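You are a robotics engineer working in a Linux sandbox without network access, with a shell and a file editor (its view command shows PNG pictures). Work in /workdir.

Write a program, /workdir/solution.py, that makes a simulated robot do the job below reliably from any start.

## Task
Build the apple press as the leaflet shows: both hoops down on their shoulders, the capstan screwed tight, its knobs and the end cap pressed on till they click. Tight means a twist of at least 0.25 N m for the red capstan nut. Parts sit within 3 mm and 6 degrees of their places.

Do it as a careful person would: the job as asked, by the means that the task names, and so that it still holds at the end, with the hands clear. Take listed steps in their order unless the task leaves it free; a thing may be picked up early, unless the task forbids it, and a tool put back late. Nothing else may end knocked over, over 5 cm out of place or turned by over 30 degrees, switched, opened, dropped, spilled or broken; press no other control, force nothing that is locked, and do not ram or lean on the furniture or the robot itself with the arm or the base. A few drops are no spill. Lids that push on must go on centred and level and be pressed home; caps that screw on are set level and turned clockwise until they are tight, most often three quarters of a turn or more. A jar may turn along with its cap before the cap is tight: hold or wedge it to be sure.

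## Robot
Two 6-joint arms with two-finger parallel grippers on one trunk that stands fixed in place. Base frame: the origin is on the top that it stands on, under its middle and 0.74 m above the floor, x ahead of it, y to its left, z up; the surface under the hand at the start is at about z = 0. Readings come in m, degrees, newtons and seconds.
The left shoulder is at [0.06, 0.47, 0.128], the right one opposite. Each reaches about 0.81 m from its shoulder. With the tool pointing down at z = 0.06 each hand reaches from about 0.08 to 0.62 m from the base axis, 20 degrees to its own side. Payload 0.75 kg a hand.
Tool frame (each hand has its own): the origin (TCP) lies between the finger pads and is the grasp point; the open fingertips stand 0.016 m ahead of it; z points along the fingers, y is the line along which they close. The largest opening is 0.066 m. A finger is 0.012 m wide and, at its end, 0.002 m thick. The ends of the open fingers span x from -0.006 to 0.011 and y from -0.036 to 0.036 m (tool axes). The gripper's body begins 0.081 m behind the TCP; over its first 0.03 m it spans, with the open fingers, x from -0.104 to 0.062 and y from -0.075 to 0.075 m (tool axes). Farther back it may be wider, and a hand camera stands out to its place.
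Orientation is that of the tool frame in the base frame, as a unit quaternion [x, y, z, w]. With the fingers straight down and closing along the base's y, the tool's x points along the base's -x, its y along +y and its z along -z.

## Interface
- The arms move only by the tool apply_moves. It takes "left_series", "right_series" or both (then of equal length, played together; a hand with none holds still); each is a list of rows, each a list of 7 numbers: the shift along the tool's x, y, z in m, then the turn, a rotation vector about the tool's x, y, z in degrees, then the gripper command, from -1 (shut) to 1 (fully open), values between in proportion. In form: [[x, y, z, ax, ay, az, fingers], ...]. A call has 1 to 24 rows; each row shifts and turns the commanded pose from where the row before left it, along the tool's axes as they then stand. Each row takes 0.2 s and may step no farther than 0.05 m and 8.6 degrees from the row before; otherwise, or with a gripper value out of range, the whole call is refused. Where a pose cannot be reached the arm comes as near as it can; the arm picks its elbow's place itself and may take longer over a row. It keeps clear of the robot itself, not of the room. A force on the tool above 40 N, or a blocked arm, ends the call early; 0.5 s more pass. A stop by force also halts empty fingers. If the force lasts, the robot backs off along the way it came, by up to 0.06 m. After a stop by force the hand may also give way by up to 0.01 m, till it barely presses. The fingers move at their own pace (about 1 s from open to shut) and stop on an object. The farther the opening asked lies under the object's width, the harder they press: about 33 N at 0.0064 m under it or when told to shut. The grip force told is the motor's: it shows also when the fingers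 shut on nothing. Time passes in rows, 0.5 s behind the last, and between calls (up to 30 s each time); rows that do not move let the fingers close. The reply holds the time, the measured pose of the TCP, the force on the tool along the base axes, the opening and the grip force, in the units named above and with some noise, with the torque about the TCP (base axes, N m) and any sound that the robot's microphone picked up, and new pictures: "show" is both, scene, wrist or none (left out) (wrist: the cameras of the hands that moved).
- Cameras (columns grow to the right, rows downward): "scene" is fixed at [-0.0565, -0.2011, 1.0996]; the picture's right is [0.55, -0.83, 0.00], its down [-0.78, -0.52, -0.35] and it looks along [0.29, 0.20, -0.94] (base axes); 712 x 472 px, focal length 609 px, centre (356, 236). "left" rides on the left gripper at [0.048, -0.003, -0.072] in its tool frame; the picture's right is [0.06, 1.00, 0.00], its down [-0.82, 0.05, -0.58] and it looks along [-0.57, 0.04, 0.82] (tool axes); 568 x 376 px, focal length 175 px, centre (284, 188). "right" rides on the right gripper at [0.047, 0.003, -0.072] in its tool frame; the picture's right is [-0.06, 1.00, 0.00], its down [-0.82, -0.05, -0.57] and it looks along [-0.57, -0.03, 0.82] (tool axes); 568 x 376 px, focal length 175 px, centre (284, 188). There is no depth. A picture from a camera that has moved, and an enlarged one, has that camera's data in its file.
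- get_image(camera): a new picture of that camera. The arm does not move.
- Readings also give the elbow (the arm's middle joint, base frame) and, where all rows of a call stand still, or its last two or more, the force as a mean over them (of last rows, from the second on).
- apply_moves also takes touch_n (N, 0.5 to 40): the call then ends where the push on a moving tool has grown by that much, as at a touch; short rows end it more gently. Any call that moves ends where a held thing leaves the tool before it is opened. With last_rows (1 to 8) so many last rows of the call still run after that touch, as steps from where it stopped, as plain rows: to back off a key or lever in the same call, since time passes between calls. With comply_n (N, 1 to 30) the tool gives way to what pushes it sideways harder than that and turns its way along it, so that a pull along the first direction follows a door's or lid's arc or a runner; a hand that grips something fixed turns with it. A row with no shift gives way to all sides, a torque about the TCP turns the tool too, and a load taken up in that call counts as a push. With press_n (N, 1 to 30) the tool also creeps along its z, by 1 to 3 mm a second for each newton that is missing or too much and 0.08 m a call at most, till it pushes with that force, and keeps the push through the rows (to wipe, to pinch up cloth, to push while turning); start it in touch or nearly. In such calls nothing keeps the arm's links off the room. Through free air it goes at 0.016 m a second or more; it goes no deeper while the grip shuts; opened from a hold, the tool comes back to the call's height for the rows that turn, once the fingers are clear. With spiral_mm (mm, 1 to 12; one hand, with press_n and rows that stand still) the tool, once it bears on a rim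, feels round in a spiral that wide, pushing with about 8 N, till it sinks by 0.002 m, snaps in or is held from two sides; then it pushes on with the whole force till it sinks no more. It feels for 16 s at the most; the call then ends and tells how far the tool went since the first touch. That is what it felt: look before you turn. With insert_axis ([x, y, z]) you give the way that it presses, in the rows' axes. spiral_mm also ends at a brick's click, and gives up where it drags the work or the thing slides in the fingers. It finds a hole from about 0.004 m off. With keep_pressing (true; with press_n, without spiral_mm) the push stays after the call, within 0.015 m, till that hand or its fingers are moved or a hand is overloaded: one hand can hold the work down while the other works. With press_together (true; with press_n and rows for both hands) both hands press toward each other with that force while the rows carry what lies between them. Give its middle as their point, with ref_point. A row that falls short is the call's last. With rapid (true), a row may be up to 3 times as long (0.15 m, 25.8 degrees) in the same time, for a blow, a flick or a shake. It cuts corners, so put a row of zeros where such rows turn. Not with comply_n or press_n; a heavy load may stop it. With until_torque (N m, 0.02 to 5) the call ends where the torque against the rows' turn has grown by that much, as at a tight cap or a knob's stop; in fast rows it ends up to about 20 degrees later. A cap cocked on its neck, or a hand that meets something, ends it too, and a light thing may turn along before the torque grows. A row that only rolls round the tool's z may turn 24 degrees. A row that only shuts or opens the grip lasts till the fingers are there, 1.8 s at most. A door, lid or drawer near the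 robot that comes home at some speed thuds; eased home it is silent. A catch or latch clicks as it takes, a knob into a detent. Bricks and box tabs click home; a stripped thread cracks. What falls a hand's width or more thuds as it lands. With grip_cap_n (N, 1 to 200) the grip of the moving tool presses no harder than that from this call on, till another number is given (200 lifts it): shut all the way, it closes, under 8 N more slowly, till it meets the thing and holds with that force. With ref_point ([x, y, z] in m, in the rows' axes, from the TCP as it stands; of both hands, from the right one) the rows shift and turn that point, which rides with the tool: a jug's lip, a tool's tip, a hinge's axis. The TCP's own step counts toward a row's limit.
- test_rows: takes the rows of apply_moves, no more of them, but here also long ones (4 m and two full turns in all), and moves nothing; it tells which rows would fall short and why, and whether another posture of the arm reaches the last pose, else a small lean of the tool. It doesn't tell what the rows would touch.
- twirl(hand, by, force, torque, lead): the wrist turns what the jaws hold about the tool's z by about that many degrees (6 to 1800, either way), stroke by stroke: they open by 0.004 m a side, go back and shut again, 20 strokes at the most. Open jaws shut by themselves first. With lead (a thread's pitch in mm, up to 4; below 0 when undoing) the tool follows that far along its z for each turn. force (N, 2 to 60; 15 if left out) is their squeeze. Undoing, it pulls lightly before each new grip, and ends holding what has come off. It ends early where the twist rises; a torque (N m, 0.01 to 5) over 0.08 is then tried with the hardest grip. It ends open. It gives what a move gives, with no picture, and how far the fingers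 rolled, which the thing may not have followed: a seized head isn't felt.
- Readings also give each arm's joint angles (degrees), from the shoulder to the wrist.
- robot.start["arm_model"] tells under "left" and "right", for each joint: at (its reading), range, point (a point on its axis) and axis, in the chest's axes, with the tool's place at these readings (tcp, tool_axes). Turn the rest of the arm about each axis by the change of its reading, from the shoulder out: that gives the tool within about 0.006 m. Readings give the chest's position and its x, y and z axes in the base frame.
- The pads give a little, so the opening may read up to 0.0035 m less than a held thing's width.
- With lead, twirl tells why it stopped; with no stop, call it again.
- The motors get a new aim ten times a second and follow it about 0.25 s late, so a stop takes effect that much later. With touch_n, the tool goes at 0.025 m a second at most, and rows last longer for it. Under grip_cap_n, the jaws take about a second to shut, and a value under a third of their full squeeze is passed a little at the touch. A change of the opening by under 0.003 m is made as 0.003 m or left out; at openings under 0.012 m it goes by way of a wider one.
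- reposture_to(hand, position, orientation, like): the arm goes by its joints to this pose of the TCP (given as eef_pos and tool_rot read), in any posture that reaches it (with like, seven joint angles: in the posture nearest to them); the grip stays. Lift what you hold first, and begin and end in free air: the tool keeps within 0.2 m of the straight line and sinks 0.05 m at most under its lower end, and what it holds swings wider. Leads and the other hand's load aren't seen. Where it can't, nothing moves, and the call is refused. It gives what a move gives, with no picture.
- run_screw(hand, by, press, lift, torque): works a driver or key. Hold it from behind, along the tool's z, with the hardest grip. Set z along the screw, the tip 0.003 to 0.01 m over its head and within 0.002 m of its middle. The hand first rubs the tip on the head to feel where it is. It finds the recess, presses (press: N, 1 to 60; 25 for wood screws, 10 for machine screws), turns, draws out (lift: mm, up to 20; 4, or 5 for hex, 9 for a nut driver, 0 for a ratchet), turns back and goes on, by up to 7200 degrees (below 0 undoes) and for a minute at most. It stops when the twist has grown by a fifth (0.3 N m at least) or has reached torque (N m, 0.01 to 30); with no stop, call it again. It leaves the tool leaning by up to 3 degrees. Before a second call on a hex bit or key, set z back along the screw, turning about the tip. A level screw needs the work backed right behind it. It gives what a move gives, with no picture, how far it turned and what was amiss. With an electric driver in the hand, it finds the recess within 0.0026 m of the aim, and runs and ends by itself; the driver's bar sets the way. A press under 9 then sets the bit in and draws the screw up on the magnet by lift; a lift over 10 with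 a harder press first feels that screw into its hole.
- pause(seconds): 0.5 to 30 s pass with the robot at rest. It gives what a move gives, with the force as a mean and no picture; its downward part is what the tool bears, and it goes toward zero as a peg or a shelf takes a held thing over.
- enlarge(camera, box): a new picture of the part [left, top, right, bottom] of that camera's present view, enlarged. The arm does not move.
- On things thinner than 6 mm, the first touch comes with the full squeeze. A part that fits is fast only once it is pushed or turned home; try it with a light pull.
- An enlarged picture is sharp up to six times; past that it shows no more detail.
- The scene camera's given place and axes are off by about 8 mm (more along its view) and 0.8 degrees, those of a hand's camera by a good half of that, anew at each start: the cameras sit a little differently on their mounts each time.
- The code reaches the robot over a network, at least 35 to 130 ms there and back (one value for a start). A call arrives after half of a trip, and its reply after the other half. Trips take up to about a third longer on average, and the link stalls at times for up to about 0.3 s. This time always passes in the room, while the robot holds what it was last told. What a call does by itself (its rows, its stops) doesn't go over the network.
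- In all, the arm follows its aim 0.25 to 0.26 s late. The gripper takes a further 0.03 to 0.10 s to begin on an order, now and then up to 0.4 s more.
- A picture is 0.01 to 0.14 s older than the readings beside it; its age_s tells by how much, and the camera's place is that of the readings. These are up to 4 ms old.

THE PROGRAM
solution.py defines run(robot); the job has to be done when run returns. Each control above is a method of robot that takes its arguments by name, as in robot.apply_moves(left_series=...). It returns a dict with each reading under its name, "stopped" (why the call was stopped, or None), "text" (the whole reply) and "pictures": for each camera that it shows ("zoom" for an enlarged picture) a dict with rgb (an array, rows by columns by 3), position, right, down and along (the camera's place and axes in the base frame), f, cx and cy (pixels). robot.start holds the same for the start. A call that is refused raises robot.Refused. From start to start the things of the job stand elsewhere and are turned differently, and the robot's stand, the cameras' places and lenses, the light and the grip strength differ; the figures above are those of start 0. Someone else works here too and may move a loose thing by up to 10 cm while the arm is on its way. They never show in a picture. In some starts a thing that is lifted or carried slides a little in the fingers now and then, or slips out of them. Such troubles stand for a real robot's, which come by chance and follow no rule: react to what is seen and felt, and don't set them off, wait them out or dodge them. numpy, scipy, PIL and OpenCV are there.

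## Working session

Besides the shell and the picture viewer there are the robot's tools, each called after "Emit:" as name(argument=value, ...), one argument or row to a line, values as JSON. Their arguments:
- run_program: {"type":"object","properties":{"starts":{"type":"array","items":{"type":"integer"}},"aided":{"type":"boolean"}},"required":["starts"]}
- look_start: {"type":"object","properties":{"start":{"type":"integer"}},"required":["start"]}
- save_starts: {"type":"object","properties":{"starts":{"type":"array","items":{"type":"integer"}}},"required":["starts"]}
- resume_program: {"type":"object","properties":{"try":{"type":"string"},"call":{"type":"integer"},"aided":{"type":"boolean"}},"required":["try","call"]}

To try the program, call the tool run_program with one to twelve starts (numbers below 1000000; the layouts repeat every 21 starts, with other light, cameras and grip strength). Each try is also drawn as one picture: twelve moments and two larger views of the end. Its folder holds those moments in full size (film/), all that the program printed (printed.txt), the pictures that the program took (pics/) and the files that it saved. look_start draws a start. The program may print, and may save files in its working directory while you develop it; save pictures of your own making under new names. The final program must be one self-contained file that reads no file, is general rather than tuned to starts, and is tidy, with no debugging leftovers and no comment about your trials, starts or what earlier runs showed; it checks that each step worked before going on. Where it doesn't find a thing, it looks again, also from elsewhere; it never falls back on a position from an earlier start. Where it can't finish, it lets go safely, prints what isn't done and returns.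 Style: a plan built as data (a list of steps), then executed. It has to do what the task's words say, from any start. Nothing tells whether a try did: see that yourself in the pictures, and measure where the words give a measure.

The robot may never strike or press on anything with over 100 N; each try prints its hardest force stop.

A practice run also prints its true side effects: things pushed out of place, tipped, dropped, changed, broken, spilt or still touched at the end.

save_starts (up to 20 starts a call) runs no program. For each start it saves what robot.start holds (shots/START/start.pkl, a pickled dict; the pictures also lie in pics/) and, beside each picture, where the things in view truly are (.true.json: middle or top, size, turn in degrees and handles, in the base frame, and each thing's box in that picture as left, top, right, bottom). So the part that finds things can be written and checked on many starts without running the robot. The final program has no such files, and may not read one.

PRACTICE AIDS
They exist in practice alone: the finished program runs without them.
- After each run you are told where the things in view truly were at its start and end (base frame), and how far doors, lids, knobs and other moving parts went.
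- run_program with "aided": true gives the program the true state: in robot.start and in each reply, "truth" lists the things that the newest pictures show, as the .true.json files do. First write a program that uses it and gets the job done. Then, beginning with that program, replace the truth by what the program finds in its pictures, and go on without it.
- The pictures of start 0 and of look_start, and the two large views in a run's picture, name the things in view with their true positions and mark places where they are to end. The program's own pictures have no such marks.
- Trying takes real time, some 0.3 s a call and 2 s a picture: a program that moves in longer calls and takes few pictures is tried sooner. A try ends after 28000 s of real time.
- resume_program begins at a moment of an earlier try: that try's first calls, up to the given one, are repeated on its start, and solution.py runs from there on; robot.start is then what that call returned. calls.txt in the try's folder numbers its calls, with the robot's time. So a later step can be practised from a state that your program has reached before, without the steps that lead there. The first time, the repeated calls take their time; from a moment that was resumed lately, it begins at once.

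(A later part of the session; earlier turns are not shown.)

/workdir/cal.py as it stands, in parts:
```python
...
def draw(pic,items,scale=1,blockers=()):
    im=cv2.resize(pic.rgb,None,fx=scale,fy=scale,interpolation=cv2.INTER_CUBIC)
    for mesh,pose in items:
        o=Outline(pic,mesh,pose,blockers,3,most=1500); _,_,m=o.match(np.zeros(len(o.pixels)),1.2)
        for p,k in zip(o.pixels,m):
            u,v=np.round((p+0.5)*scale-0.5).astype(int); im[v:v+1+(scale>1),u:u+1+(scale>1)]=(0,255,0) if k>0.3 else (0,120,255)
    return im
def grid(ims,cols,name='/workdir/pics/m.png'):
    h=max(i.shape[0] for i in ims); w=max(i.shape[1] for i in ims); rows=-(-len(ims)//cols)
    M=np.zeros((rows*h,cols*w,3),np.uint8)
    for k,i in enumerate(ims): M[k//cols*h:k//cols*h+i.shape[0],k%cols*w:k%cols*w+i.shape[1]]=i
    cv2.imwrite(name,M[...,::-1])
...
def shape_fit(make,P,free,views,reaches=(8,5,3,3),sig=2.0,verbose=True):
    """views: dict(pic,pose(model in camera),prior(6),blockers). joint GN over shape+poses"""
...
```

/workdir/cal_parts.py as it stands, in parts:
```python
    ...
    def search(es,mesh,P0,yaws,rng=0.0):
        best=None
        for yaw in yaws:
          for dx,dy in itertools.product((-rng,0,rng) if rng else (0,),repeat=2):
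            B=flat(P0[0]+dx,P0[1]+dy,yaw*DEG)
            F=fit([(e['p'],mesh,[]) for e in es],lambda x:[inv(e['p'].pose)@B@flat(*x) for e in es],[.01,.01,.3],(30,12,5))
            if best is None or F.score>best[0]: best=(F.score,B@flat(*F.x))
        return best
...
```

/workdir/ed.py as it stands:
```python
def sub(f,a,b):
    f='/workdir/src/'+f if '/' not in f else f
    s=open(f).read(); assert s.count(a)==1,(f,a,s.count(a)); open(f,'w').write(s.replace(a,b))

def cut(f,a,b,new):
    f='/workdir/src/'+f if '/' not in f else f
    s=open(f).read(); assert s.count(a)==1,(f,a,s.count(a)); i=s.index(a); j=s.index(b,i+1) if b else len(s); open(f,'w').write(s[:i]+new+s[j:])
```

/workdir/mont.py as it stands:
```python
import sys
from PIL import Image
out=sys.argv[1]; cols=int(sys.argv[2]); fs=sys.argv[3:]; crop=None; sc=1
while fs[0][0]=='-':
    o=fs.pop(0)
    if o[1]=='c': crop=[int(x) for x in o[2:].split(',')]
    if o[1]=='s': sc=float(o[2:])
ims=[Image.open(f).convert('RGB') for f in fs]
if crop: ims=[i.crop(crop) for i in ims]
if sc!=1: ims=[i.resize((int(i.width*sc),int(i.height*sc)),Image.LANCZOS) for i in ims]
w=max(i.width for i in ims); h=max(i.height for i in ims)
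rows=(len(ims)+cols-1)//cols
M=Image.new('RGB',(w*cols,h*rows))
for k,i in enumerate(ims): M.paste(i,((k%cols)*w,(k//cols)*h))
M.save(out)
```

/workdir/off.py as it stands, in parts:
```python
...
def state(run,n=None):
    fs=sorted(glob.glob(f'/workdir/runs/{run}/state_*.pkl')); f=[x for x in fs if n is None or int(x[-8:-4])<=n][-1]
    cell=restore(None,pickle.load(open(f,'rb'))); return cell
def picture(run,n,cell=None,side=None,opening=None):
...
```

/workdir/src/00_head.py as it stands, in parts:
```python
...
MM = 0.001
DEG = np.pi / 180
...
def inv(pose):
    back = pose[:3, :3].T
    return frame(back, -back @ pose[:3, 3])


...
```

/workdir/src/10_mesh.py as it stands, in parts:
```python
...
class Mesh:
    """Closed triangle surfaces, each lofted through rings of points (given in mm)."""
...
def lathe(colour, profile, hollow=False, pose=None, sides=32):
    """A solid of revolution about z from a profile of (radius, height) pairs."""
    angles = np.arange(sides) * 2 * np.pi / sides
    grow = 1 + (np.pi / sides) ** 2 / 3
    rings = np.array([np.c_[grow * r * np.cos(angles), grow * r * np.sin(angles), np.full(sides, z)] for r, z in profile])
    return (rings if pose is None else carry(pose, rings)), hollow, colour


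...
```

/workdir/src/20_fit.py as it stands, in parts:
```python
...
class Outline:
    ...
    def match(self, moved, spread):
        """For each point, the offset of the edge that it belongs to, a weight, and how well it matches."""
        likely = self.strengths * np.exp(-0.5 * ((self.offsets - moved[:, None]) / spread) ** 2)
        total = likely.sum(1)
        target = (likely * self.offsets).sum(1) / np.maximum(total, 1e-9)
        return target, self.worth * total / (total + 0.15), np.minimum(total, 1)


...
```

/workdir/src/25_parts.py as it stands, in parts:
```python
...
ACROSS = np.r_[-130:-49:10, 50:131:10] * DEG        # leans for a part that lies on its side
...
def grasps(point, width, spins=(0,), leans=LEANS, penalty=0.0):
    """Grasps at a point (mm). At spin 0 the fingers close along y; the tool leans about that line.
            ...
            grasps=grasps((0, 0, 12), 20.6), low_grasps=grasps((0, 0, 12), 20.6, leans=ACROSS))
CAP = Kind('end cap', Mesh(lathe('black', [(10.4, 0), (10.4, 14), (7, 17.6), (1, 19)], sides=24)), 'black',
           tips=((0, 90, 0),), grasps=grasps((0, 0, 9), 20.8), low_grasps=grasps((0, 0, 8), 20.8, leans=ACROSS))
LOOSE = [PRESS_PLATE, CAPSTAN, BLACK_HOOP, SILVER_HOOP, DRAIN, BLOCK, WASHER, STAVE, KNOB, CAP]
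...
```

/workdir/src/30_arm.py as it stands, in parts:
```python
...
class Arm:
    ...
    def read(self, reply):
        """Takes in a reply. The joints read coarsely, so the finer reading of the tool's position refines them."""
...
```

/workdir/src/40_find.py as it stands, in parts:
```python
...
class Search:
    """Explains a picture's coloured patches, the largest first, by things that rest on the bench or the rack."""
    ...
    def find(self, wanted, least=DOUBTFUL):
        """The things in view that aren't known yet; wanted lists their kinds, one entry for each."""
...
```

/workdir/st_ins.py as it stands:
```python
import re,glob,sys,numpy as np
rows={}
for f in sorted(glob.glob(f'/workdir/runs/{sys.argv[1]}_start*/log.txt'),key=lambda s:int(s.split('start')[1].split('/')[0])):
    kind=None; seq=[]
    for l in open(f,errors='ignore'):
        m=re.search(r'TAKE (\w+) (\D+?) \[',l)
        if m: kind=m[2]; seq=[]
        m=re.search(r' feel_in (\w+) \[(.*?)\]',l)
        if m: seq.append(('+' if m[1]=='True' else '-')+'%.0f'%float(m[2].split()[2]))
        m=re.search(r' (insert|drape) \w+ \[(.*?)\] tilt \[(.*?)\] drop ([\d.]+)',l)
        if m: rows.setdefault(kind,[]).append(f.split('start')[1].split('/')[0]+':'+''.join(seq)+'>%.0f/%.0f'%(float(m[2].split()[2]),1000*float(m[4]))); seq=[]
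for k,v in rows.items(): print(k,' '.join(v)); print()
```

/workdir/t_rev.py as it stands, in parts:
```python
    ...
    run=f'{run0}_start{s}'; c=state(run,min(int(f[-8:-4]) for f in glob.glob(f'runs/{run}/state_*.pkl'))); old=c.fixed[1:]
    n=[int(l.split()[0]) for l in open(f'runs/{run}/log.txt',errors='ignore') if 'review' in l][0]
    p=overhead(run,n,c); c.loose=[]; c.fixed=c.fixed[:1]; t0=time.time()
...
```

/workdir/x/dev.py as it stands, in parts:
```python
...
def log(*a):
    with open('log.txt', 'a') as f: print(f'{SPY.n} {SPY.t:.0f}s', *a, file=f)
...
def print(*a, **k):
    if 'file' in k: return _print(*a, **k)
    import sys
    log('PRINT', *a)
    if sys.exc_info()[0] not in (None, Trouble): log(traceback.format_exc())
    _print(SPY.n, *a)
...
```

View /workdir/pics/m.png

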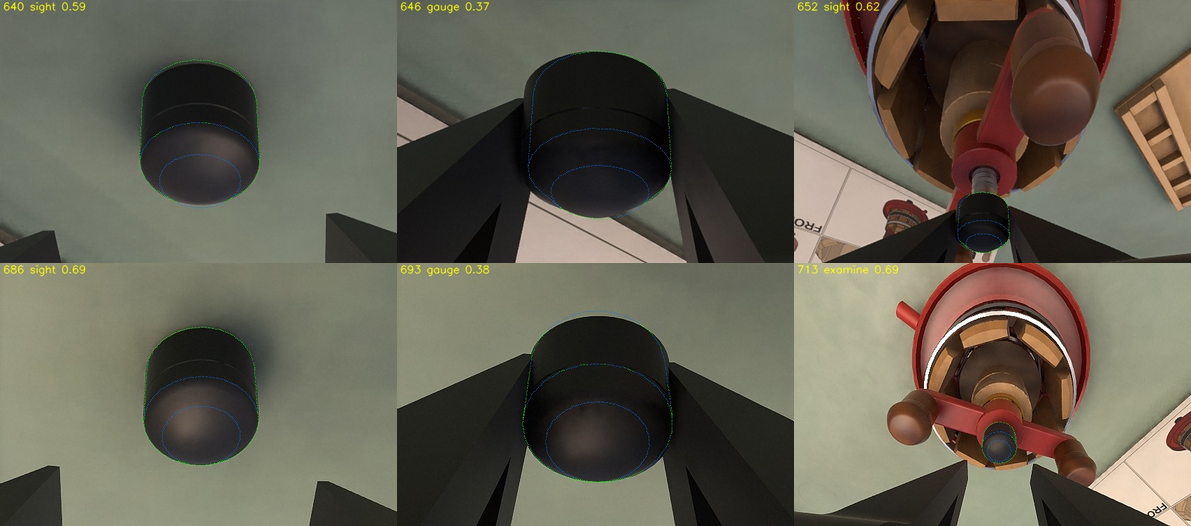

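```bash
cd /workdir && cat > cal_cap.py <<'EOF'
from off import *
import re
def make(P):
    R,h,d,f=P['R'],P['h'],P['d'],P['f']
    prof=[(R,0),(R,h)]+[(f+(R-f)*np.cos(a),h+d*np.sin(a)) for a in np.array([22,45,67,90])*DEG]
    return Mesh(lathe('black',prof,sides=32))
views=[]
for s in (2,3,4,5,6,10):
    run=f'032_start{s}'; L=open(f'runs/{run}/log.txt').read().split('\n'); last=None; k=0
    for l in L:
        if 'TAKE' in l: last=l
        if 'sight end cap' in l and k<3:
            n=int(l.split()[0]); side=last.split()[3]; xy=np.array(re.findall(r'\[(.*?)\]',last)[0].split(),float)*MM
            cell=state(run,n); p=picture(run,n,cell,side,0.035); 
            sr=Search(p,[]); f=sr.find([CAP],0.2)
            if not f or not f[0].upright: print('no',s,n); continue
            views.append(dict(pic=p,pose=inv(p.pose)@f[0].pose,prior=[.003,.003,.0015,.01,.01,1e-4],blockers=p.covers)); k+=1
print(len(views))
P=shape_fit(make,dict(R=10.4,h=13,d=6,f=1.),['R','h','d','f'],views,reaches=(20,10,5,3,3),sig=4)
m=make(P)
print([np.round(v['x'][:3]/MM,1) for v in views]); print([round(v['score'],2) for v in views])
ims=[]
for v in views[:6]:
    v['pic'].rgb=np.clip(255*(v['pic'].rgb/255.)**.5,0,255).astype(np.uint8); ims.append(draw(v['pic'],[(m,v['fit'])])[:, 130:440])
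grid(ims,4)
EOF
python3 cal_cap.py
```

```text
8
20 score 0.940
10 score 0.900
5 score 0.861
3 score 0.862
3 score 0.862
{'R': 10.51, 'h': 12.59, 'd': 3.01, 'f': 5.53}
sd {'R': 0.04, 'h': 0.1, 'd': 0.31, 'f': 0.7}
[array([ 0.2,  2.3, -1.9]), array([ 0. , -0.4, -0.2]), array([ 0.1, -0.1,  0.4]), array([ 0.2, -0.1,  0.3]), array([-0. , -0.6, -0.2]), array([ 0.9,  1.5, -1.1]), array([0. , 0. , 0.9]), array([-0.4,  0.6,  1.9])]
[np.float64(0.89), np.float64(0.9), np.float64(0.83), np.float64(0.83), np.float64(0.9), np.float64(0.88), np.float64(0.84), np.float64(0.83)]
```

View /workdir/pics/m.png

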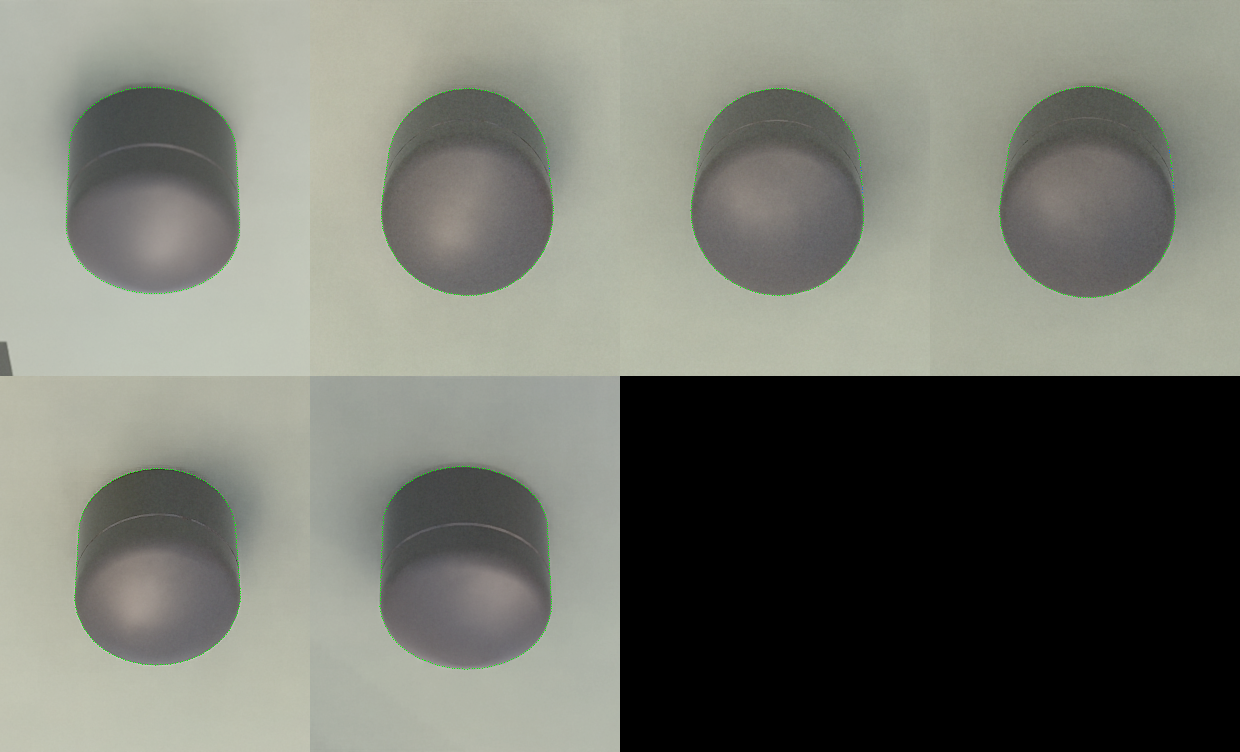

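```bash
cd /workdir && cat > st_gauge.py <<'EOF'
import sys,glob,re,numpy as np,collections
np.set_printoptions(precision=1,suppress=True,linewidth=200)
D=collections.defaultdict(list)
for f in sorted(glob.glob(f'runs/{sys.argv[1]}_start*/log.txt')):
    first=False
    for l in open(f):
        if 'TAKE' in l: first=True
        m=re.match(r'(\d+) \d+s gauge (.*?) ([\d.]+) \[(.*?)\]\[(.*?)\]',l)
        if m and first:
            first=False; D[m[2]].append([float(m[3])*10,*map(float,m[4].split()),*map(float,m[5].split()),int(re.search(r'start(\d+)',f)[1]),int(m[1])])
for k,v in D.items():
    v=np.array(v); print(k,len(v),'mean',v[:,:7].mean(0),'sd',v[:,:7].std(0))
    for r in v:
        if np.abs(r[1:4]).max()>2.5 or abs(r[5])>7 or r[0]<4: print('    ',r)
EOF
python3 st_gauge.py 032 | head -70; python3 st_ins.py 032
```

```text
drain plate 13 mean [ 5.6 -0.5  0.  -0.4 -0.1 -0.1 -0.1] sd [1.  0.5 0.1 0.3 0.2 0.4 0.2]
     [ 3.9 -0.4 -0.  -0.6  0.  -0.2  0.   4.  92. ]
stave 90 mean [ 6.4 -0.4 -0.  -0.2  0.1  0.  -0. ] sd [0.6 0.6 0.2 0.9 0.3 0.4 0.4]
     [  4.5  -0.2  -1.1   3.5   1.4   3.6   2.8   1.  202. ]
     [  6.2  -4.7   0.1   6.2   0.7  -0.5   1.8   5.  141. ]
black hoop 9 mean [ 7.3 -0.   0.1  0.4 -0.1  0.   0.1] sd [0.4 0.8 0.3 1.1 0.6 0.5 0.6]
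silver hoop 9 mean [ 4.5 -0.1  0.1  1.1  0.1  0.8  0.2] sd [0.4 0.6 0.2 0.9 0.4 0.7 0.6]
     [  3.8   0.7  -0.    3.1  -0.9   2.7   0.4   2.  385. ]
press plate 9 mean [ 6.  -0.4 -0.  -0.5 -0.1 -0.   0.2] sd [0.7 0.7 0.1 0.3 0.3 0.2 0.2]
block 18 mean [ 5.3 -0.4  0.  -0.5  0.1  0.1  0.2] sd [0.5 0.5 0.1 0.2 0.3 0.3 0.6]
washer 9 mean [ 5.6 -0.9 -0.1  1.   0.1 -0.4  0.1] sd [0.6 0.9 0.2 0.7 0.8 0.8 0.3]
capstan 9 mean [ 6.  -0.3  0.  -0.1 -0.1  0.2  0.1] sd [0.5 0.2 0.1 0.6 0.3 0.4 0.2]
knob 12 mean [ 5.8  0.3 -0.1 -0.8  0.2  1.8 -0.1] sd [0.6 0.6 0.1 0.5 0.8 0.9 0.4]
end cap 54 mean [ 5.5  0.   0.  -1.2  0.  -9.4 -0. ] sd [0.4 0.5 0.  0.9 0.7 2.5 0.2]
     [  5.6   0.3   0.1  -1.8  -2.1 -10.3   0.1  10.  758. ]
     [  4.1  -1.    0.1   1.3  -0.3   7.1  -0.5   2.  777. ]
     [  5.5   0.7   0.   -1.    0.6  -9.2   0.1   3.  876. ]
     [  5.5   0.1  -0.   -1.5  -0.1  -9.7  -0.1   3.  892. ]
     [  5.8   0.5   0.   -1.5  -1.   -9.4  -0.3   3.  906. ]
     [  5.7   0.2   0.   -1.3   1.   -9.6   0.2   3.  923. ]
     [  5.5  -0.5   0.   -1.2  -0.5  -9.7   0.1   3.  938. ]
     [  5.5  -0.1  -0.   -1.3   0.6  -9.8  -0.1   3.  952. ]
     [  5.6   0.6   0.1  -1.5   0.1  -9.5   0.    3.  966. ]
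     [   5.6    0.1    0.1   -1.5   -0.6   -9.7    0.     3.  1000. ]
     [   5.6    0.2    0.1   -1.1   -0.4   -9.8   -0.     3.  1015. ]
     [   5.6    0.2    0.    -0.7   -0.1  -10.1   -0.1    3.  1030. ]
     [   5.5    0.1    0.1   -1.3    0.    -9.9    0.1    3.  1045. ]
     [   5.6    0.3   -0.    -1.7    0.8   -9.5    0.2    3.  1061. ]
     [   5.5    0.3    0.    -1.2    0.9   -9.8    0.1    3.  1076. ]
     [   5.6    0.3    0.    -1.5    0.6   -9.7    0.2    3.  1090. ]
     [   5.8    0.8   -0.    -1.8   -1.    -9.4   -0.2    3.  1125. ]
     [   5.5    0.5    0.    -1.3   -0.1   -9.8   -0.1    3.  1139. ]
     [   5.6   -0.    -0.    -1.5    0.9   -9.8    0.1    3.  1154. ]
     [   5.4   -0.3    0.1   -1.3   -0.3   -9.8   -0.1    3.  1168. ]
     [   5.5   -0.2    0.1   -1.6   -0.7   -9.7   -0.1    3.  1182. ]
     [   5.5    0.1    0.    -1.3    0.2  -10.1   -0.1    3.  1198. ]
     [   5.5   -0.3   -0.    -1.2   -0.6   -9.6   -0.1    3.  1212. ]
     [   5.7    0.1   -0.    -1.6    0.8   -9.8    0.3    3.  1247. ]
     [   5.8   -0.3   -0.1   -1.5    0.9   -9.4    0.1    3.  1261. ]
     [   5.5    0.1    0.1   -1.2    0.   -10.3   -0.1    3.  1276. ]
     [   5.7    0.1    0.1   -1.5   -0.9   -9.6   -0.1    3.  1290. ]
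     [   5.5    0.3    0.1   -1.1   -0.3   -9.7   -0.1    3.  1304. ]
     [   5.6    0.3   -0.1   -1.6    1.    -9.9    0.3    3.  1320. ]
     [   5.6    0.3    0.    -1.2    1.    -9.9    0.1    3.  1335. ]
     [   5.6    0.1    0.    -1.9    0.2   -9.3    0.1    3.  1369. ]
     [   5.5    0.1    0.1   -1.3   -0.6  -10.3   -0.2    3.  1383. ]
     [   5.4    0.1    0.1   -0.9   -0.6   -9.9    0.     3.  1399. ]
     [   5.6    0.1    0.1   -1.1    0.1   -9.9    0.1    3.  1414. ]
     [   5.5   -0.1   -0.    -1.8    0.2   -9.6   -0.     3.  1428. ]
     [   5.5    0.5   -0.    -1.7   -0.1   -9.7    0.2    3.  1442. ]
     [   5.4   -0.3    0.1   -1.2   -0.1   -9.9   -0.     3.  1456. ]
     [   5.6    0.3   -0.    -1.6    0.1   -9.8    0.1    3.  1491. ]
     [   5.5   -0.5    0.1   -1.4   -0.6   -9.8   -0.2    3.  1506. ]
     [   5.7   -0.1    0.1   -1.    -0.5  -10.2   -0.1    3.  1521. ]
     [   5.6   -0.1    0.1   -1.4    0.2   -9.9   -0.1    3.  1536. ]
     [   5.9   -0.    -0.    -1.7    0.9   -9.7    0.1    3.  1550. ]
     [   5.6    0.2    0.1   -1.6    0.1   -9.8   -0.1    3.  1565. ]
     [   5.5   -0.3   -0.    -1.3    0.3   -9.7   -0.2    3.  1580. ]
     [   5.6   -1.2    0.    -1.4    0.7  -10.2   -0.1    3.  1614. ]
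     [   5.5   -0.4    0.    -0.7    0.1  -10.1   -0.3    3.  1630. ]
     [   5.6    0.2    0.    -1.4    0.5   -9.6    0.2    3.  1645. ]
     [   5.7    0.5    0.1   -1.4   -1.3   -9.7   -0.2    3.  1660. ]
     [   5.7    0.3   -0.    -1.5    0.8   -9.5    0.1    3.  1676. ]
     [   5.6   -0.2    0.    -1.4   -0.9   -9.7   -0.2    3.  1690. ]
     [   5.6    0.3    0.    -1.4    0.7   -9.8    0.2    3.  1704. ]
     [  3.8   0.5  -0.1  -0.8  -0.3 -12.9  -0.3   4.  693. ]
     [  3.7  -2.3  -0.1   4.1   0.   -5.   -0.4   5.  646. ]
drain plate 0:+140>57/56 1:+139>59/56 2:+138>33/32 3:+139>55/56 4:+138>48/48 5:+140>56/56 6:+140>56/56 7:+141>57/56 9:+139>33/32 10:+139>58/56 11:+138>35/32

stave 0:+9>1/0 0:+13>3/0 0:+12>-0/0 0:+11>11/8 0:+11>8/8 0:+9>9/8 0:+11>9/8 1:+14>3/0 1:+11>10/8 1:+11>3/0 1:+9>9/8 1:-22-21+10>0/0 1:+10>10/8 1:+10>10/8 1:+11>11/8 2:+11>2/0 2:+11>-0/0 2:+10>-0/0 2:-17-17+12>8/8 2:+11>8/8 2:+13>2/0 2:+12>9/8 2:-16+11>11/8 3:+9>1/0 3:+11>1/0 3:+11>1/0 3:+12>2/0 3:+11>2/0 3:+13>5/0 3:+11>11/8 3:+11>11/8 4:+10>2/0 4:+12>10/8 4:+12>1/0 4:+10>10/8 4:+11>2/0 4:+10>10/8 4:+12>12/8 4:+10>10/8 5:+11>-1/0 5:+11>1/0 5:+11>9/8 5:+12>1/0 5:+10>1/0 5:+12>8/8 5:+11>11/8 5:+12>9/8 6:+11>1/0 6:+10>10/8 6:+10>1/0 6:+9>9/8 6:+9>1/0 6:+11>1/0 6:+12>10/8 6:+9>9/8 7:+13>3/0 7:+11>11/8 7:+9>3/0 7:+12>1/0 7:+12>7/8 7:+11>7/8 7:+10>10/8 7:+13>7/8 9:+10>1/0 9:+11>-0/0 9:+11>10/8 9:+12>-0/0 9:+11>-1/0 9:+11>10/8 9:+11>11/8 9:+11>9/8 10:+9>1/0 10:+11>9/8 10:+12>5/8 10:+13>5/0 10:+12>9/8 10:+10>6/0 10:+12>8/8 10:+10>10/8 11:+12>3/0 11:+10>1/0 11:+11>-0/0 11:+11>9/8 11:+11>9/8 11:+12>0/0 11:+10>10/8 11:+11>1/0

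black hoop 1:>37/8 2:>34/0 3:>34/8 4:>35/8 5:>35/8 6:>35/8 9:>39/0 10:>34/0 11:>36/8

silver hoop 1:>10/0 2:>12/0 3:>11/0 4:>12/0 5:>9/0 6:>12/0 9:>11/0 10:>9/0 11:>7/0

press plate 1:-130-131-131-131-127+124>109/32 2:+121>51/48 3:+124>42/40 4:+124>39/40 5:+123>50/48 6:+122>32/32 9:+121>50/48 10:+121>60/56 11:-127-126+124>45/40

block 1:+94>24/24 1:+64>1/0 2:+97>25/24 2:+67>4/0 3:+95>26/24 3:+64>2/0 4:+94>25/24 4:+67>2/0 5:+95>25/24 5:+65>0/0 6:+97>27/24 6:+67>2/0 9:+95>26/24 9:+65>1/0 10:+93>25/24 10:+66>1/0 11:+97>30/24 11:+67>1/0

washer 1:+39>7/8 2:+37>8/8 3:+37>11/8 4:+38>9/8 5:+38>11/8 6:+39>10/8 9:+38>10/8 10:+40>11/8 11:+39>10/8

capstan 1:+19>2/0 2:+17>2/0 3:+19>3/0 4:+17>1/0 5:+16>0/0 6:+20>3/0 9:+18>0/0 10:+16>-0/0 11:+20>3/0

knob 2:+12>3/0 2:+12>3/0 3:+12>3/0 3:-14-14+13>1/0 4:+11>3/0 4:+12>3/0 5:+10>1/0 5:+12>3/0 6:-14-14-14+13>2/0 6:+12>2/0 10:+12>5/0 10:+10>2/0

end cap 2:+7>2/0 4:-11+7>3/0 5:+8>8/0 6:+7>5/0 10:-10-10+9>9/0
```

```bash
cd /workdir && python3 - <<'EOF'
from ed import *
sub('src/25_parts.py',"""lathe('black', [(10.4, 0), (10.4, 14), (7, 17.6), (1, 19)], sides=24)), 'black',
           tips=((0, 90, 0),), grasps=grasps((0, 0, 9), 20.8), low_grasps=grasps((0, 0, 8), 20.8, leans=ACROSS))""",
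"""lathe('black', [(10.5, 0), (10.5, 12.6), (10.1, 13.8), (9, 14.8), (7.4, 15.5), (5.5, 15.8)])), 'black',
           tips=((0, 90, 0),), grasps=grasps((0, 0, 8.5), 21), low_grasps=grasps((0, 0, 7), 21, leans=ACROSS))""")
EOF
show(){ awk -v a=$2 -v b=$3 '$1>=a && $1<=b' runs/032_start$1/log.txt | cut -c1-${4:-150}; }; show 6 88 146 | grep -v "miss\|n=4 " | head -50
```

```text
88 120s   apply r n=17  p=[ 275.9 -570.   285.5] F=[ 1.4 -1.  -0.2] T=[-0.02  0.   -0.01] o=66.1 
89 124s   apply l n=17  p=[204.8 221.1 188.1] F=[-0.1  0.2 -0.2] T=[-0.05  0.04 -0.03] o=66.1 
90 124s errors [ 0.06 -0.28  0.14 -0.01  1.97 -4.12] [-1.87 -2.35  0.08] [ 0.04 -0.2  -0.92] [-0.01 -0.06  0.23 -0.13 -0.35 -0.26 -0.03 -0.07  0.53 -0
90 124s ===== begun
90 124s TAKE right drain plate [ 139.38 -205.86   -0.  ][ 0.    0.   59.87] tool z [ 0.  0. -1.] w 0.0256
91 138s   apply l n=17  p=[274.9 569.1 286.9] F=[ 1.4 -0.1  0.4] T=[ 0.05 -0.01  0.  ] o=66.1 
92 143s   apply r n=21  p=[ 147.9 -200.2   67.2] F=[ 0.   0.4 -1.4] T=[-0.07  0.    0.  ] o=40.0 
94 143s sight drain plate 0.76 tool moved [-0.12 -0.12 -0.82] [ 0.42 -0.36 -0.04] thing [0.12 0.12] 0.0
95 145s   apply r n=5  p=[ 149.4 -197.8   51. ] F=[-0.6 -0.5 -0.2] T=[-0.02  0.03  0.04] o=40.0 
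96 148s   apply r n=9 {'touch_n': 20} p=[ 147.8 -199.    23.5] F=[-0.4 -1.3 -0.5] T=[ 0.03  0.   -0.01] o=40.0 
97 149s   apply r n=1  p=[ 147.9 -199.    23.6] F=[ 0.18  0.08 -0.29] T=[-0.01  0.02  0.01] o=24.5 
98 151s   apply r n=9  p=[ 148.7 -198.2   58.1] F=[ 0.2  1.6 -1.7] T=[-0.08 -0.04 -0.04] o=24.5 
99 151s gauge drain plate 0.69 [-0.05 -0.12 -0.1 ][ 0.03 -0.6  -0.06]
100 157s   apply r n=18  p=[259.4 -34.  204.6] F=[-1.8 -4.  -3.9] T=[ 0.05 -0.06  0.07] o=24.5 
101 157s gauge drain plate 0.57 [ 0.04 -0.02 -0.1 ][0.07 0.08 0.02]
101 157s sight pan 0.79 tool moved [ 0.73  0.54 -0.28] [-0.48  0.34  0.  ] thing [-0.73 -0.55] -0.0
103 160s line_up None [  0.14   1.26 154.71] tilt [-0.    0.12  0.12] drop 0.056 (0, 0, 0)
104 160s gauge drain plate 0.60 [ 0.03 -0.01 -0.  ][-0.    0.02  0.  ]
104 160s sight pan 0.82 tool moved [ 0.27  0.74 -0.59] [-0.25  0.18 -0.02] thing [-0.07 -0.17] 0.1
107 164s line_up None [ -0.     0.45 148.27] tilt [ 0.16  0.36 -0.17] drop 0.056 (0, 0, 0)
108 165s   apply r n=2  p=[254.9 -33.8 194.7] F=[3.5 8.3 1.8] T=[-0.07 -0.01 -0.03] o=24.5 
109 170s   apply r n=22  p=[255.6 -34.4 194.5] F=[-2.7 -5.8 -0.8] T=[ 0.06 -0.06  0.  ] o=24.5 
109 170s feel_in False [ -0.68  -0.4  143.77] tilt [ 0.03 -0.27  0.03] drop 0.056 (0, 0, 0)
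110 172s   apply r n=6  p=[255.1 -35.3 204.3] F=[ 0.2  2.  -1.2] T=[-0.07 -0.02 -0.02] o=24.5 
111 172s gauge drain plate 0.60 [-0.04  0.01 -0.03][ 0.   -0.02  0.  ]
111 172s sight pan 0.81 tool moved [ 0.55  0.62 -0.08] [-0.27  0.26  0.  ] thing [-0.14 -0.17] -0.1
113 175s line_up None [ -0.33   0.42 149.14] tilt [-0.    0.22  0.06] drop 0.056 (0, 0, 0)
114 176s   apply r n=2  p=[254.6 -34.5 194.7] F=[2.3 5.5 1.1] T=[-0.05  0.05 -0.03] o=24.5 
115 181s   apply r n=22  p=[254.2 -35.  194.7] F=[-2.9 -7.4 -0.6] T=[0.05 0.   0.02] o=24.5 
115 181s feel_in False [ -0.87   0.37 143.91] tilt [ 0.17 -0.29  0.31] drop 0.056 (0, 0, 0)
116 183s   apply r n=6  p=[253.8 -35.9 206.9] F=[ 0.4  0.2 -2.3] T=[-0.08 -0.03 -0.01] o=24.5 
117 184s   apply r n=6  p=[256.4 -32.7 206.1] F=[ 0.5  3.  -0.3] T=[-0.07 -0.02 -0.06] o=24.5 
118 184s gauge drain plate 0.58 [-0.05 -0.03 -0.08][-0.02 -0.06  0.01]
118 184s sight pan 0.81 tool moved [ 0.18  0.3  -0.79] [-0.51  0.37 -0.  ] thing [-0.18 -0.3 ] -0.0
119 186s line_up None [ -0.98  -0.77 154.83] tilt [ 0.02  0.27 -0.09] drop 0.056 (0, 0, 0)
120 186s gauge drain plate 0.60 [0.03 0.01 0.04][ 0.   -0.08  0.  ]
120 186s sight pan 0.80 tool moved [ 0.6   1.32 -0.09] [-0.48  0.23  0.  ] thing [-0.15 -0.35] -0.1
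122 189s line_up None [ -0.33   0.2  148.79] tilt [-0.07  0.16 -0.02] drop 0.056 (0, 0, 0)
123 190s   apply r n=2  p=[255.1 -34.5 194.5] F=[3.1 8.  4.1] T=[-0.09  0.06  0.  ] o=24.5 
124 195s   apply r n=22  p=[254.2 -34.8 194.5] F=[-2.6 -8.  -0.7] T=[ 0.03 -0.02  0.01] o=24.5 
124 195s feel_in False [ -0.59   1.   143.86] tilt [ 0.11 -0.38  0.03] drop 0.056 (0, 0, 0)
125 197s   apply r n=6  p=[253.8 -35.8 204.2] F=[-0.3 -1.6 -3.4] T=[0.07 0.   0.  ] o=24.5 
126 197s gauge drain plate 0.60 [0.01 0.   0.01][-0.  -0.1  0. ]
126 197s sight pan 0.81 tool moved [ 0.28  0.39 -0.24] [-0.22  0.1  -0.01] thing [-0.07 -0.09] 0.1
129 201s line_up None [  0.15   0.16 150.15] tilt [ 0.28 -0.1   0.18] drop 0.056 (0, 0, 0)
130 202s   apply r n=3  p=[255.7 -35.3 194.6] F=[4.2 8.  0.9] T=[-0.07  0.02  0.07] o=24.5 
131 207s   apply r n=22  p=[254.1 -35.  194.8] F=[-3.3 -7.7 -1.1] T=[ 0.05 -0.01 -0.02] o=24.5 
131 207s feel_in False [ -0.3    0.92 143.9 ] tilt [ 0.07 -0.32  0.18] drop 0.056 (0, 0, 0)
132 209s   apply r n=6  p=[254.  -34.6 205.5] F=[ 1.9  4.3 -0.8] T=[-0.03 -0.02 -0.01] o=24.5 
133 211s   apply r n=6  p=[255.7 -34.3 206.9] F=[-0.7 -1.8 -3.2] T=[ 0.07  0.01 -0.01] o=24.5 
```

```bash
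cd /workdir && n=$(grep "TAKE.*press plate" runs/032_start1/log.txt | head -1 | cut -d' ' -f1); show(){ awk -v a=$2 -v b=$3 '$1>=a && $1<=b' runs/032_start$1/log.txt | cut -c1-${4:-140}; }; show 1 $n $((n+75)) | grep -v "miss\|n=4 " | head -60
```

```text
696 858s sight pan 0.66 tool moved [-0.36  0.51 -0.3 ] [-0.34 -0.16  0.01] thing [ 0.16 -0.23] -0.0
696 858s examine silver hoop 0.63 moved [ 0.34  1.02 -0.06][-0.52  1.72 -0.24] at [-0.71  0.81 99.94][-1.37  1.28 59.75]
696 858s ===== silver hoop done
696 858s TAKE right press plate [ 398.04 -205.28    0.  ][ 0.    0.   68.06] tool z [ 0.06  0.16 -0.98] w 0.0356
697 870s   apply l n=24  p=[271.1 568.8 288. ] F=[2.6 1.  2.8] T=[ 0.02 -0.01 -0.07] o=12.6 
698 871s   apply l n=2  p=[271.5 568.8 287.9] F=[ 0.4 -0.4 -0.3] T=[-0.02  0.07  0.03] o=12.6 
699 875s   apply r n=19  p=[ 400.4 -213.8   78.4] F=[-1.1 -1.8 -0.7] T=[ 0.05 -0.03  0.  ] o=49.8 
701 875s sight press plate 0.57 tool moved [ 0.19  0.27 -1.6 ] [ 0.1   0.02 -0.05] thing [-0.19 -0.27] 0.0
702 877s   apply r n=5  p=[ 403.1 -211.5   65.3] F=[-0.8  0.2 -1.1] T=[ 0.01 -0.05 -0.01] o=49.8 
704 882s   apply r n=9 {'touch_n': 20} p=[ 404.  -209.1   36.6] F=[ 0.9  0.2 -1.2] T=[-0.01  0.04  0.06] o=49.8 
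706 884s   apply r n=1  p=[ 401.8 -207.7   36.8] F=[-0.11  0.23 -0.25] T=[ 0.02 -0.09 -0.04] o=35.0 
707 887s   apply r n=9  p=[ 402.3 -207.2   72.2] F=[ 0.9  1.4 -1.1] T=[ 0.    0.07 -0.01] o=35.0 
708 887s gauge press plate 0.55 [ 0.45 -0.11 -0.87][-0.76 -0.1   0.38]
709 892s   apply r n=17  p=[359.1 -40.7 216.7] F=[-0.1  1.7  0.1] T=[ 0.02 -0.03 -0.02] o=35.0 
710 892s gauge press plate 0.59 [0.08 0.05 0.11][ 0.24 -0.01 -0.1 ]
710 892s sight pan 0.70 tool moved [ 0.67 -1.02 -0.26] [ 0.35  0.22 -0.01] thing [-0.67  1.05] 0.2
713 897s   apply r n=5  p=[356.3 -38.1 222.6] F=[-2. -3. -3.] T=[ 0.01 -0.07  0.02] o=35.0 
714 899s line_up None [  4.76   0.93 143.15] tilt [ 0.16 -0.91  0.01] drop 0.032 (0, 0, 0)
715 899s gauge press plate 0.57 [-0.01  0.02 -0.01][ 0.01  0.01 -0.  ]
715 899s sight pan 0.68 tool moved [0.27 0.15 0.23] [-0.06 -0.09  0.04] thing [-0.07 -0.08] -0.3
716 901s   apply r n=5  p=[355.8 -37.4 219.2] F=[-1.  -2.9 -3.1] T=[ 0.03 -0.05  0.03] o=35.0 
717 902s   apply r n=5  p=[356.2 -37.8 219.2] F=[ 2.1  1.4 -0.7] T=[-0.07  0.01  0.02] o=35.0 
718 904s   apply r n=5  p=[356.1 -38.  220.5] F=[-1.9 -3.8 -3.3] T=[ 0.   -0.03 -0.06] o=35.0 
719 906s   apply r n=5  p=[355.7 -37.8 221.5] F=[-2.1 -2.2 -3.4] T=[-0.03 -0.01  0.  ] o=35.0 
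719 906s line_up None [  4.55   1.13 141.7 ] tilt [ 0.33 -1.43 -0.11] drop 0.032 (0, 0, 0)
720 907s   apply r n=6  p=[358.9 -34.1 215.2] F=[5.6 7.9 2. ] T=[-0.08  0.06  0.03] o=35.0 
721 912s   apply r n=22  p=[356.4 -37.4 209.7] F=[-4.1 -6.6 -4.6] T=[ 0.1  -0.08 -0.06] o=35.0 
721 912s feel_in False [  5.04   0.93 129.96] tilt [ 0.26 -1.21 -0.06] drop 0.032 (0, 0, 0)
722 914s   apply r n=5  p=[359.  -33.4 225.2] F=[ 0.7  1.3 -1. ] T=[-0.06  0.06  0.  ] o=35.0 
723 914s gauge press plate 0.57 [ 0.01 -0.   -0.02][ 0.01  0.02 -0.  ]
723 914s sight pan 0.64 tool moved [0.01 0.44 0.11] [ 0.05 -0.05  0.04] thing [-0.   -0.16] -0.3
724 916s   apply r n=6  p=[356.9 -37.  221.7] F=[1.8 2.7 1.3] T=[-0.04  0.02  0.  ] o=35.0 
725 918s   apply r n=5  p=[356.9 -37.1 222.5] F=[2.2 3.  0.8] T=[-0.08  0.02  0.01] o=35.0 
726 920s   apply r n=5  p=[356.  -38.7 221.4] F=[-2.8 -4.  -2.8] T=[ 0.02 -0.05  0.  ] o=35.0 
727 921s   apply r n=5  p=[355.5 -38.1 219.3] F=[-1.2 -1.3 -1.3] T=[-0.06  0.03 -0.04] o=35.0 
727 921s line_up None [  4.46   1.54 139.63] tilt [ 0.39 -1.21  0.01] drop 0.032 (0, 0, 0)
728 923s   apply r n=5  p=[358.1 -34.6 215.2] F=[5.7 7.7 0.9] T=[-0.1   0.01  0.08] o=35.0 
729 928s   apply r n=22  p=[356.4 -38.2 211.1] F=[-2.8 -3.7 -2.6] T=[-0.05  0.   -0.01] o=35.0 
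729 928s feel_in False [  4.99   0.83 131.48] tilt [ 0.35 -1.38 -0.07] drop 0.032 (0, 0, 0)
730 930s   apply r n=5  p=[358.6 -34.6 227.8] F=[ 0.6 -0.3 -2.1] T=[-0.02 -0.06 -0.03] o=35.0 
731 931s   apply r n=6  p=[357.4 -38.7 226.9] F=[ 0.   1.1 -2. ] T=[-0.07  0.03  0.04] o=35.0 
732 931s gauge press plate 0.58 [-0.01  0.04  0.02][ 0.1   0.   -0.05]
732 931s sight pan 0.68 tool moved [ 0.36 -0.43  0.21] [0.36 0.04 0.05] thing [-0.36  0.39] -0.3
733 933s   apply r n=5  p=[356.3 -37.9 226.5] F=[-0.7 -0.6 -2.2] T=[-0.04  0.05 -0.02] o=35.0 
734 935s   apply r n=5  p=[355.9 -37.5 226.8] F=[-1.4 -1.4 -3.5] T=[ 0.02 -0.08 -0.03] o=35.0 
735 937s   apply r n=5  p=[356.3 -37.6 227.4] F=[-1.6 -1.  -2.6] T=[-0.05  0.07 -0.04] o=35.0 
736 938s   apply r n=5  p=[357.2 -38.5 227.5] F=[ 0.4  0.5 -1.1] T=[-0.08  0.01  0.02] o=35.0 
736 938s line_up None [  5.44  -0.06 147.9 ] tilt [ 0.15 -1.78 -0.08] drop 0.032 (0, 0, 0)
737 938s gauge press plate 0.58 [-0.01  0.   -0.01][-0.01  0.01 -0.  ]
737 938s sight pan 0.69 tool moved [ 0.12 -0.12 -0.16] [-0.05  0.01 -0.06] thing [-0.03  0.1 ] 0.4
738 940s   apply r n=6  p=[355.8 -38.3 221.4] F=[-1.7 -3.6 -3.7] T=[ 0.03 -0.06 -0.02] o=35.0 
739 942s   apply r n=5  p=[355.4 -37.6 219.2] F=[-1.4 -2.1 -3.1] T=[-0.03  0.03 -0.01] o=35.0 
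740 944s   apply r n=5  p=[356.6 -36.6 222.2] F=[2.4 3.4 0.8] T=[-0.07  0.03 -0.02] o=35.0 
741 945s   apply r n=5  p=[357.1 -37.8 223. ] F=[ 0.7 -0.6 -1.1] T=[-0.09  0.04 -0.02] o=35.0 
741 945s line_up None [  5.69   0.21 143.27] tilt [ 0.14 -1.76 -0.05] drop 0.032 (0, 0, 0)
742 947s   apply r n=6  p=[359.3 -34.7 212.8] F=[5.6 8.4 0.9] T=[-0.06  0.06  0.07] o=35.0 
743 952s   apply r n=22  p=[355.9 -37.4 210.5] F=[-4.6 -6.4 -3.6] T=[ 0.03 -0.05 -0.03] o=35.0 
743 952s feel_in False [  4.7    1.55 130.79] tilt [ 0.45 -1.31 -0.02] drop 0.032 (0, 0, 0)
744 954s   apply r n=5  p=[358.5 -34.3 228.3] F=[-2.7 -5.2 -4.2] T=[ 0.04 -0.06 -0.01] o=35.0 
745 954s gauge press plate 0.56 [ 0.01 -0.01 -0.03][ 0. -0. -0.]
```

```bash
cd /workdir && awk '$1>=140 && $1<=200' runs/032_start6/log.txt | grep "sight\|feel_in\|truth\|TAKE\|PRINT\|gauge" | cut -c1-170 | head -20; python3 mont.py pics/m.png 2 runs/032_start6/dbg/0104_sight.jpg runs/032_start6/dbg/0126_sight.jpg runs/032_start4/dbg/$(ls runs/032_start4/dbg | grep sight | sed -n 3p) runs/032_start2/dbg/$(ls runs/032_start2/dbg | grep sight | sed -n 3p)
```

```text
141 222s gauge drain plate 0.61 [ 0.03 -0.    0.01][-0.01 -0.12  0.  ]
141 222s sight pan 0.80 tool moved [ 0.19  0.33 -0.05] [-0.26  0.14  0.01] thing [-0.05 -0.1 ] -0.1
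144 229s feel_in False [  0.23   0.2  143.66] tilt [-0.08 -0.6   0.07] drop 0.056 (0, 0, 0)
145 231s PRINT drain plate: the drain plate did not go in
148 238s gauge drain plate 0.69 [-0.04  0.06  0.11][-0.01 -0.22 -0.17]
156 250s truth []
175 257s TAKE right drain plate [ 118.66 -272.2    -0.  ][ 0.    0.   90.04] tool z [-0.  0. -1.] w 0.0256
179 272s sight drain plate 0.78 tool moved [-0.05  0.05 -1.2 ] [ 0.34 -0.15 -0.08] thing [ 0.05 -0.05] 0.0
185 281s gauge drain plate 0.71 [-0.41 -0.06 -0.58][-0.14 -0.14 -0.09]
187 286s gauge drain plate 0.59 [ 0.11 -0.01 -0.06][0.06 0.05 0.04]
187 286s sight pan 0.80 tool moved [-0.14 -0.07 -0.65] [-0.58  0.46 -0.01] thing [0.14 0.08] 0.0
189 288s gauge drain plate 0.60 [0.   0.01 0.03][-0.   -0.05  0.  ]
189 288s sight pan 0.81 tool moved [ 0.55  0.85 -0.42] [-0.36  0.26 -0.  ] thing [-0.14 -0.22] -0.0
195 300s feel_in True [  3.08   0.37 139.95] tilt [ 0.02 -0.6  -0.05] drop 0.056 (0, 0, 0)
199 307s sight pan 0.68 tool moved [-0.2  -0.61  0.33] [ 0.52 -0.35  0.01] thing [0.09 0.27] 0.0
199 307s TAKE right stave [ 39.92 174.19  -0.  ][ 0.    0.   19.91] tool z [-0.17  0.47 -0.87] w 0.011
```

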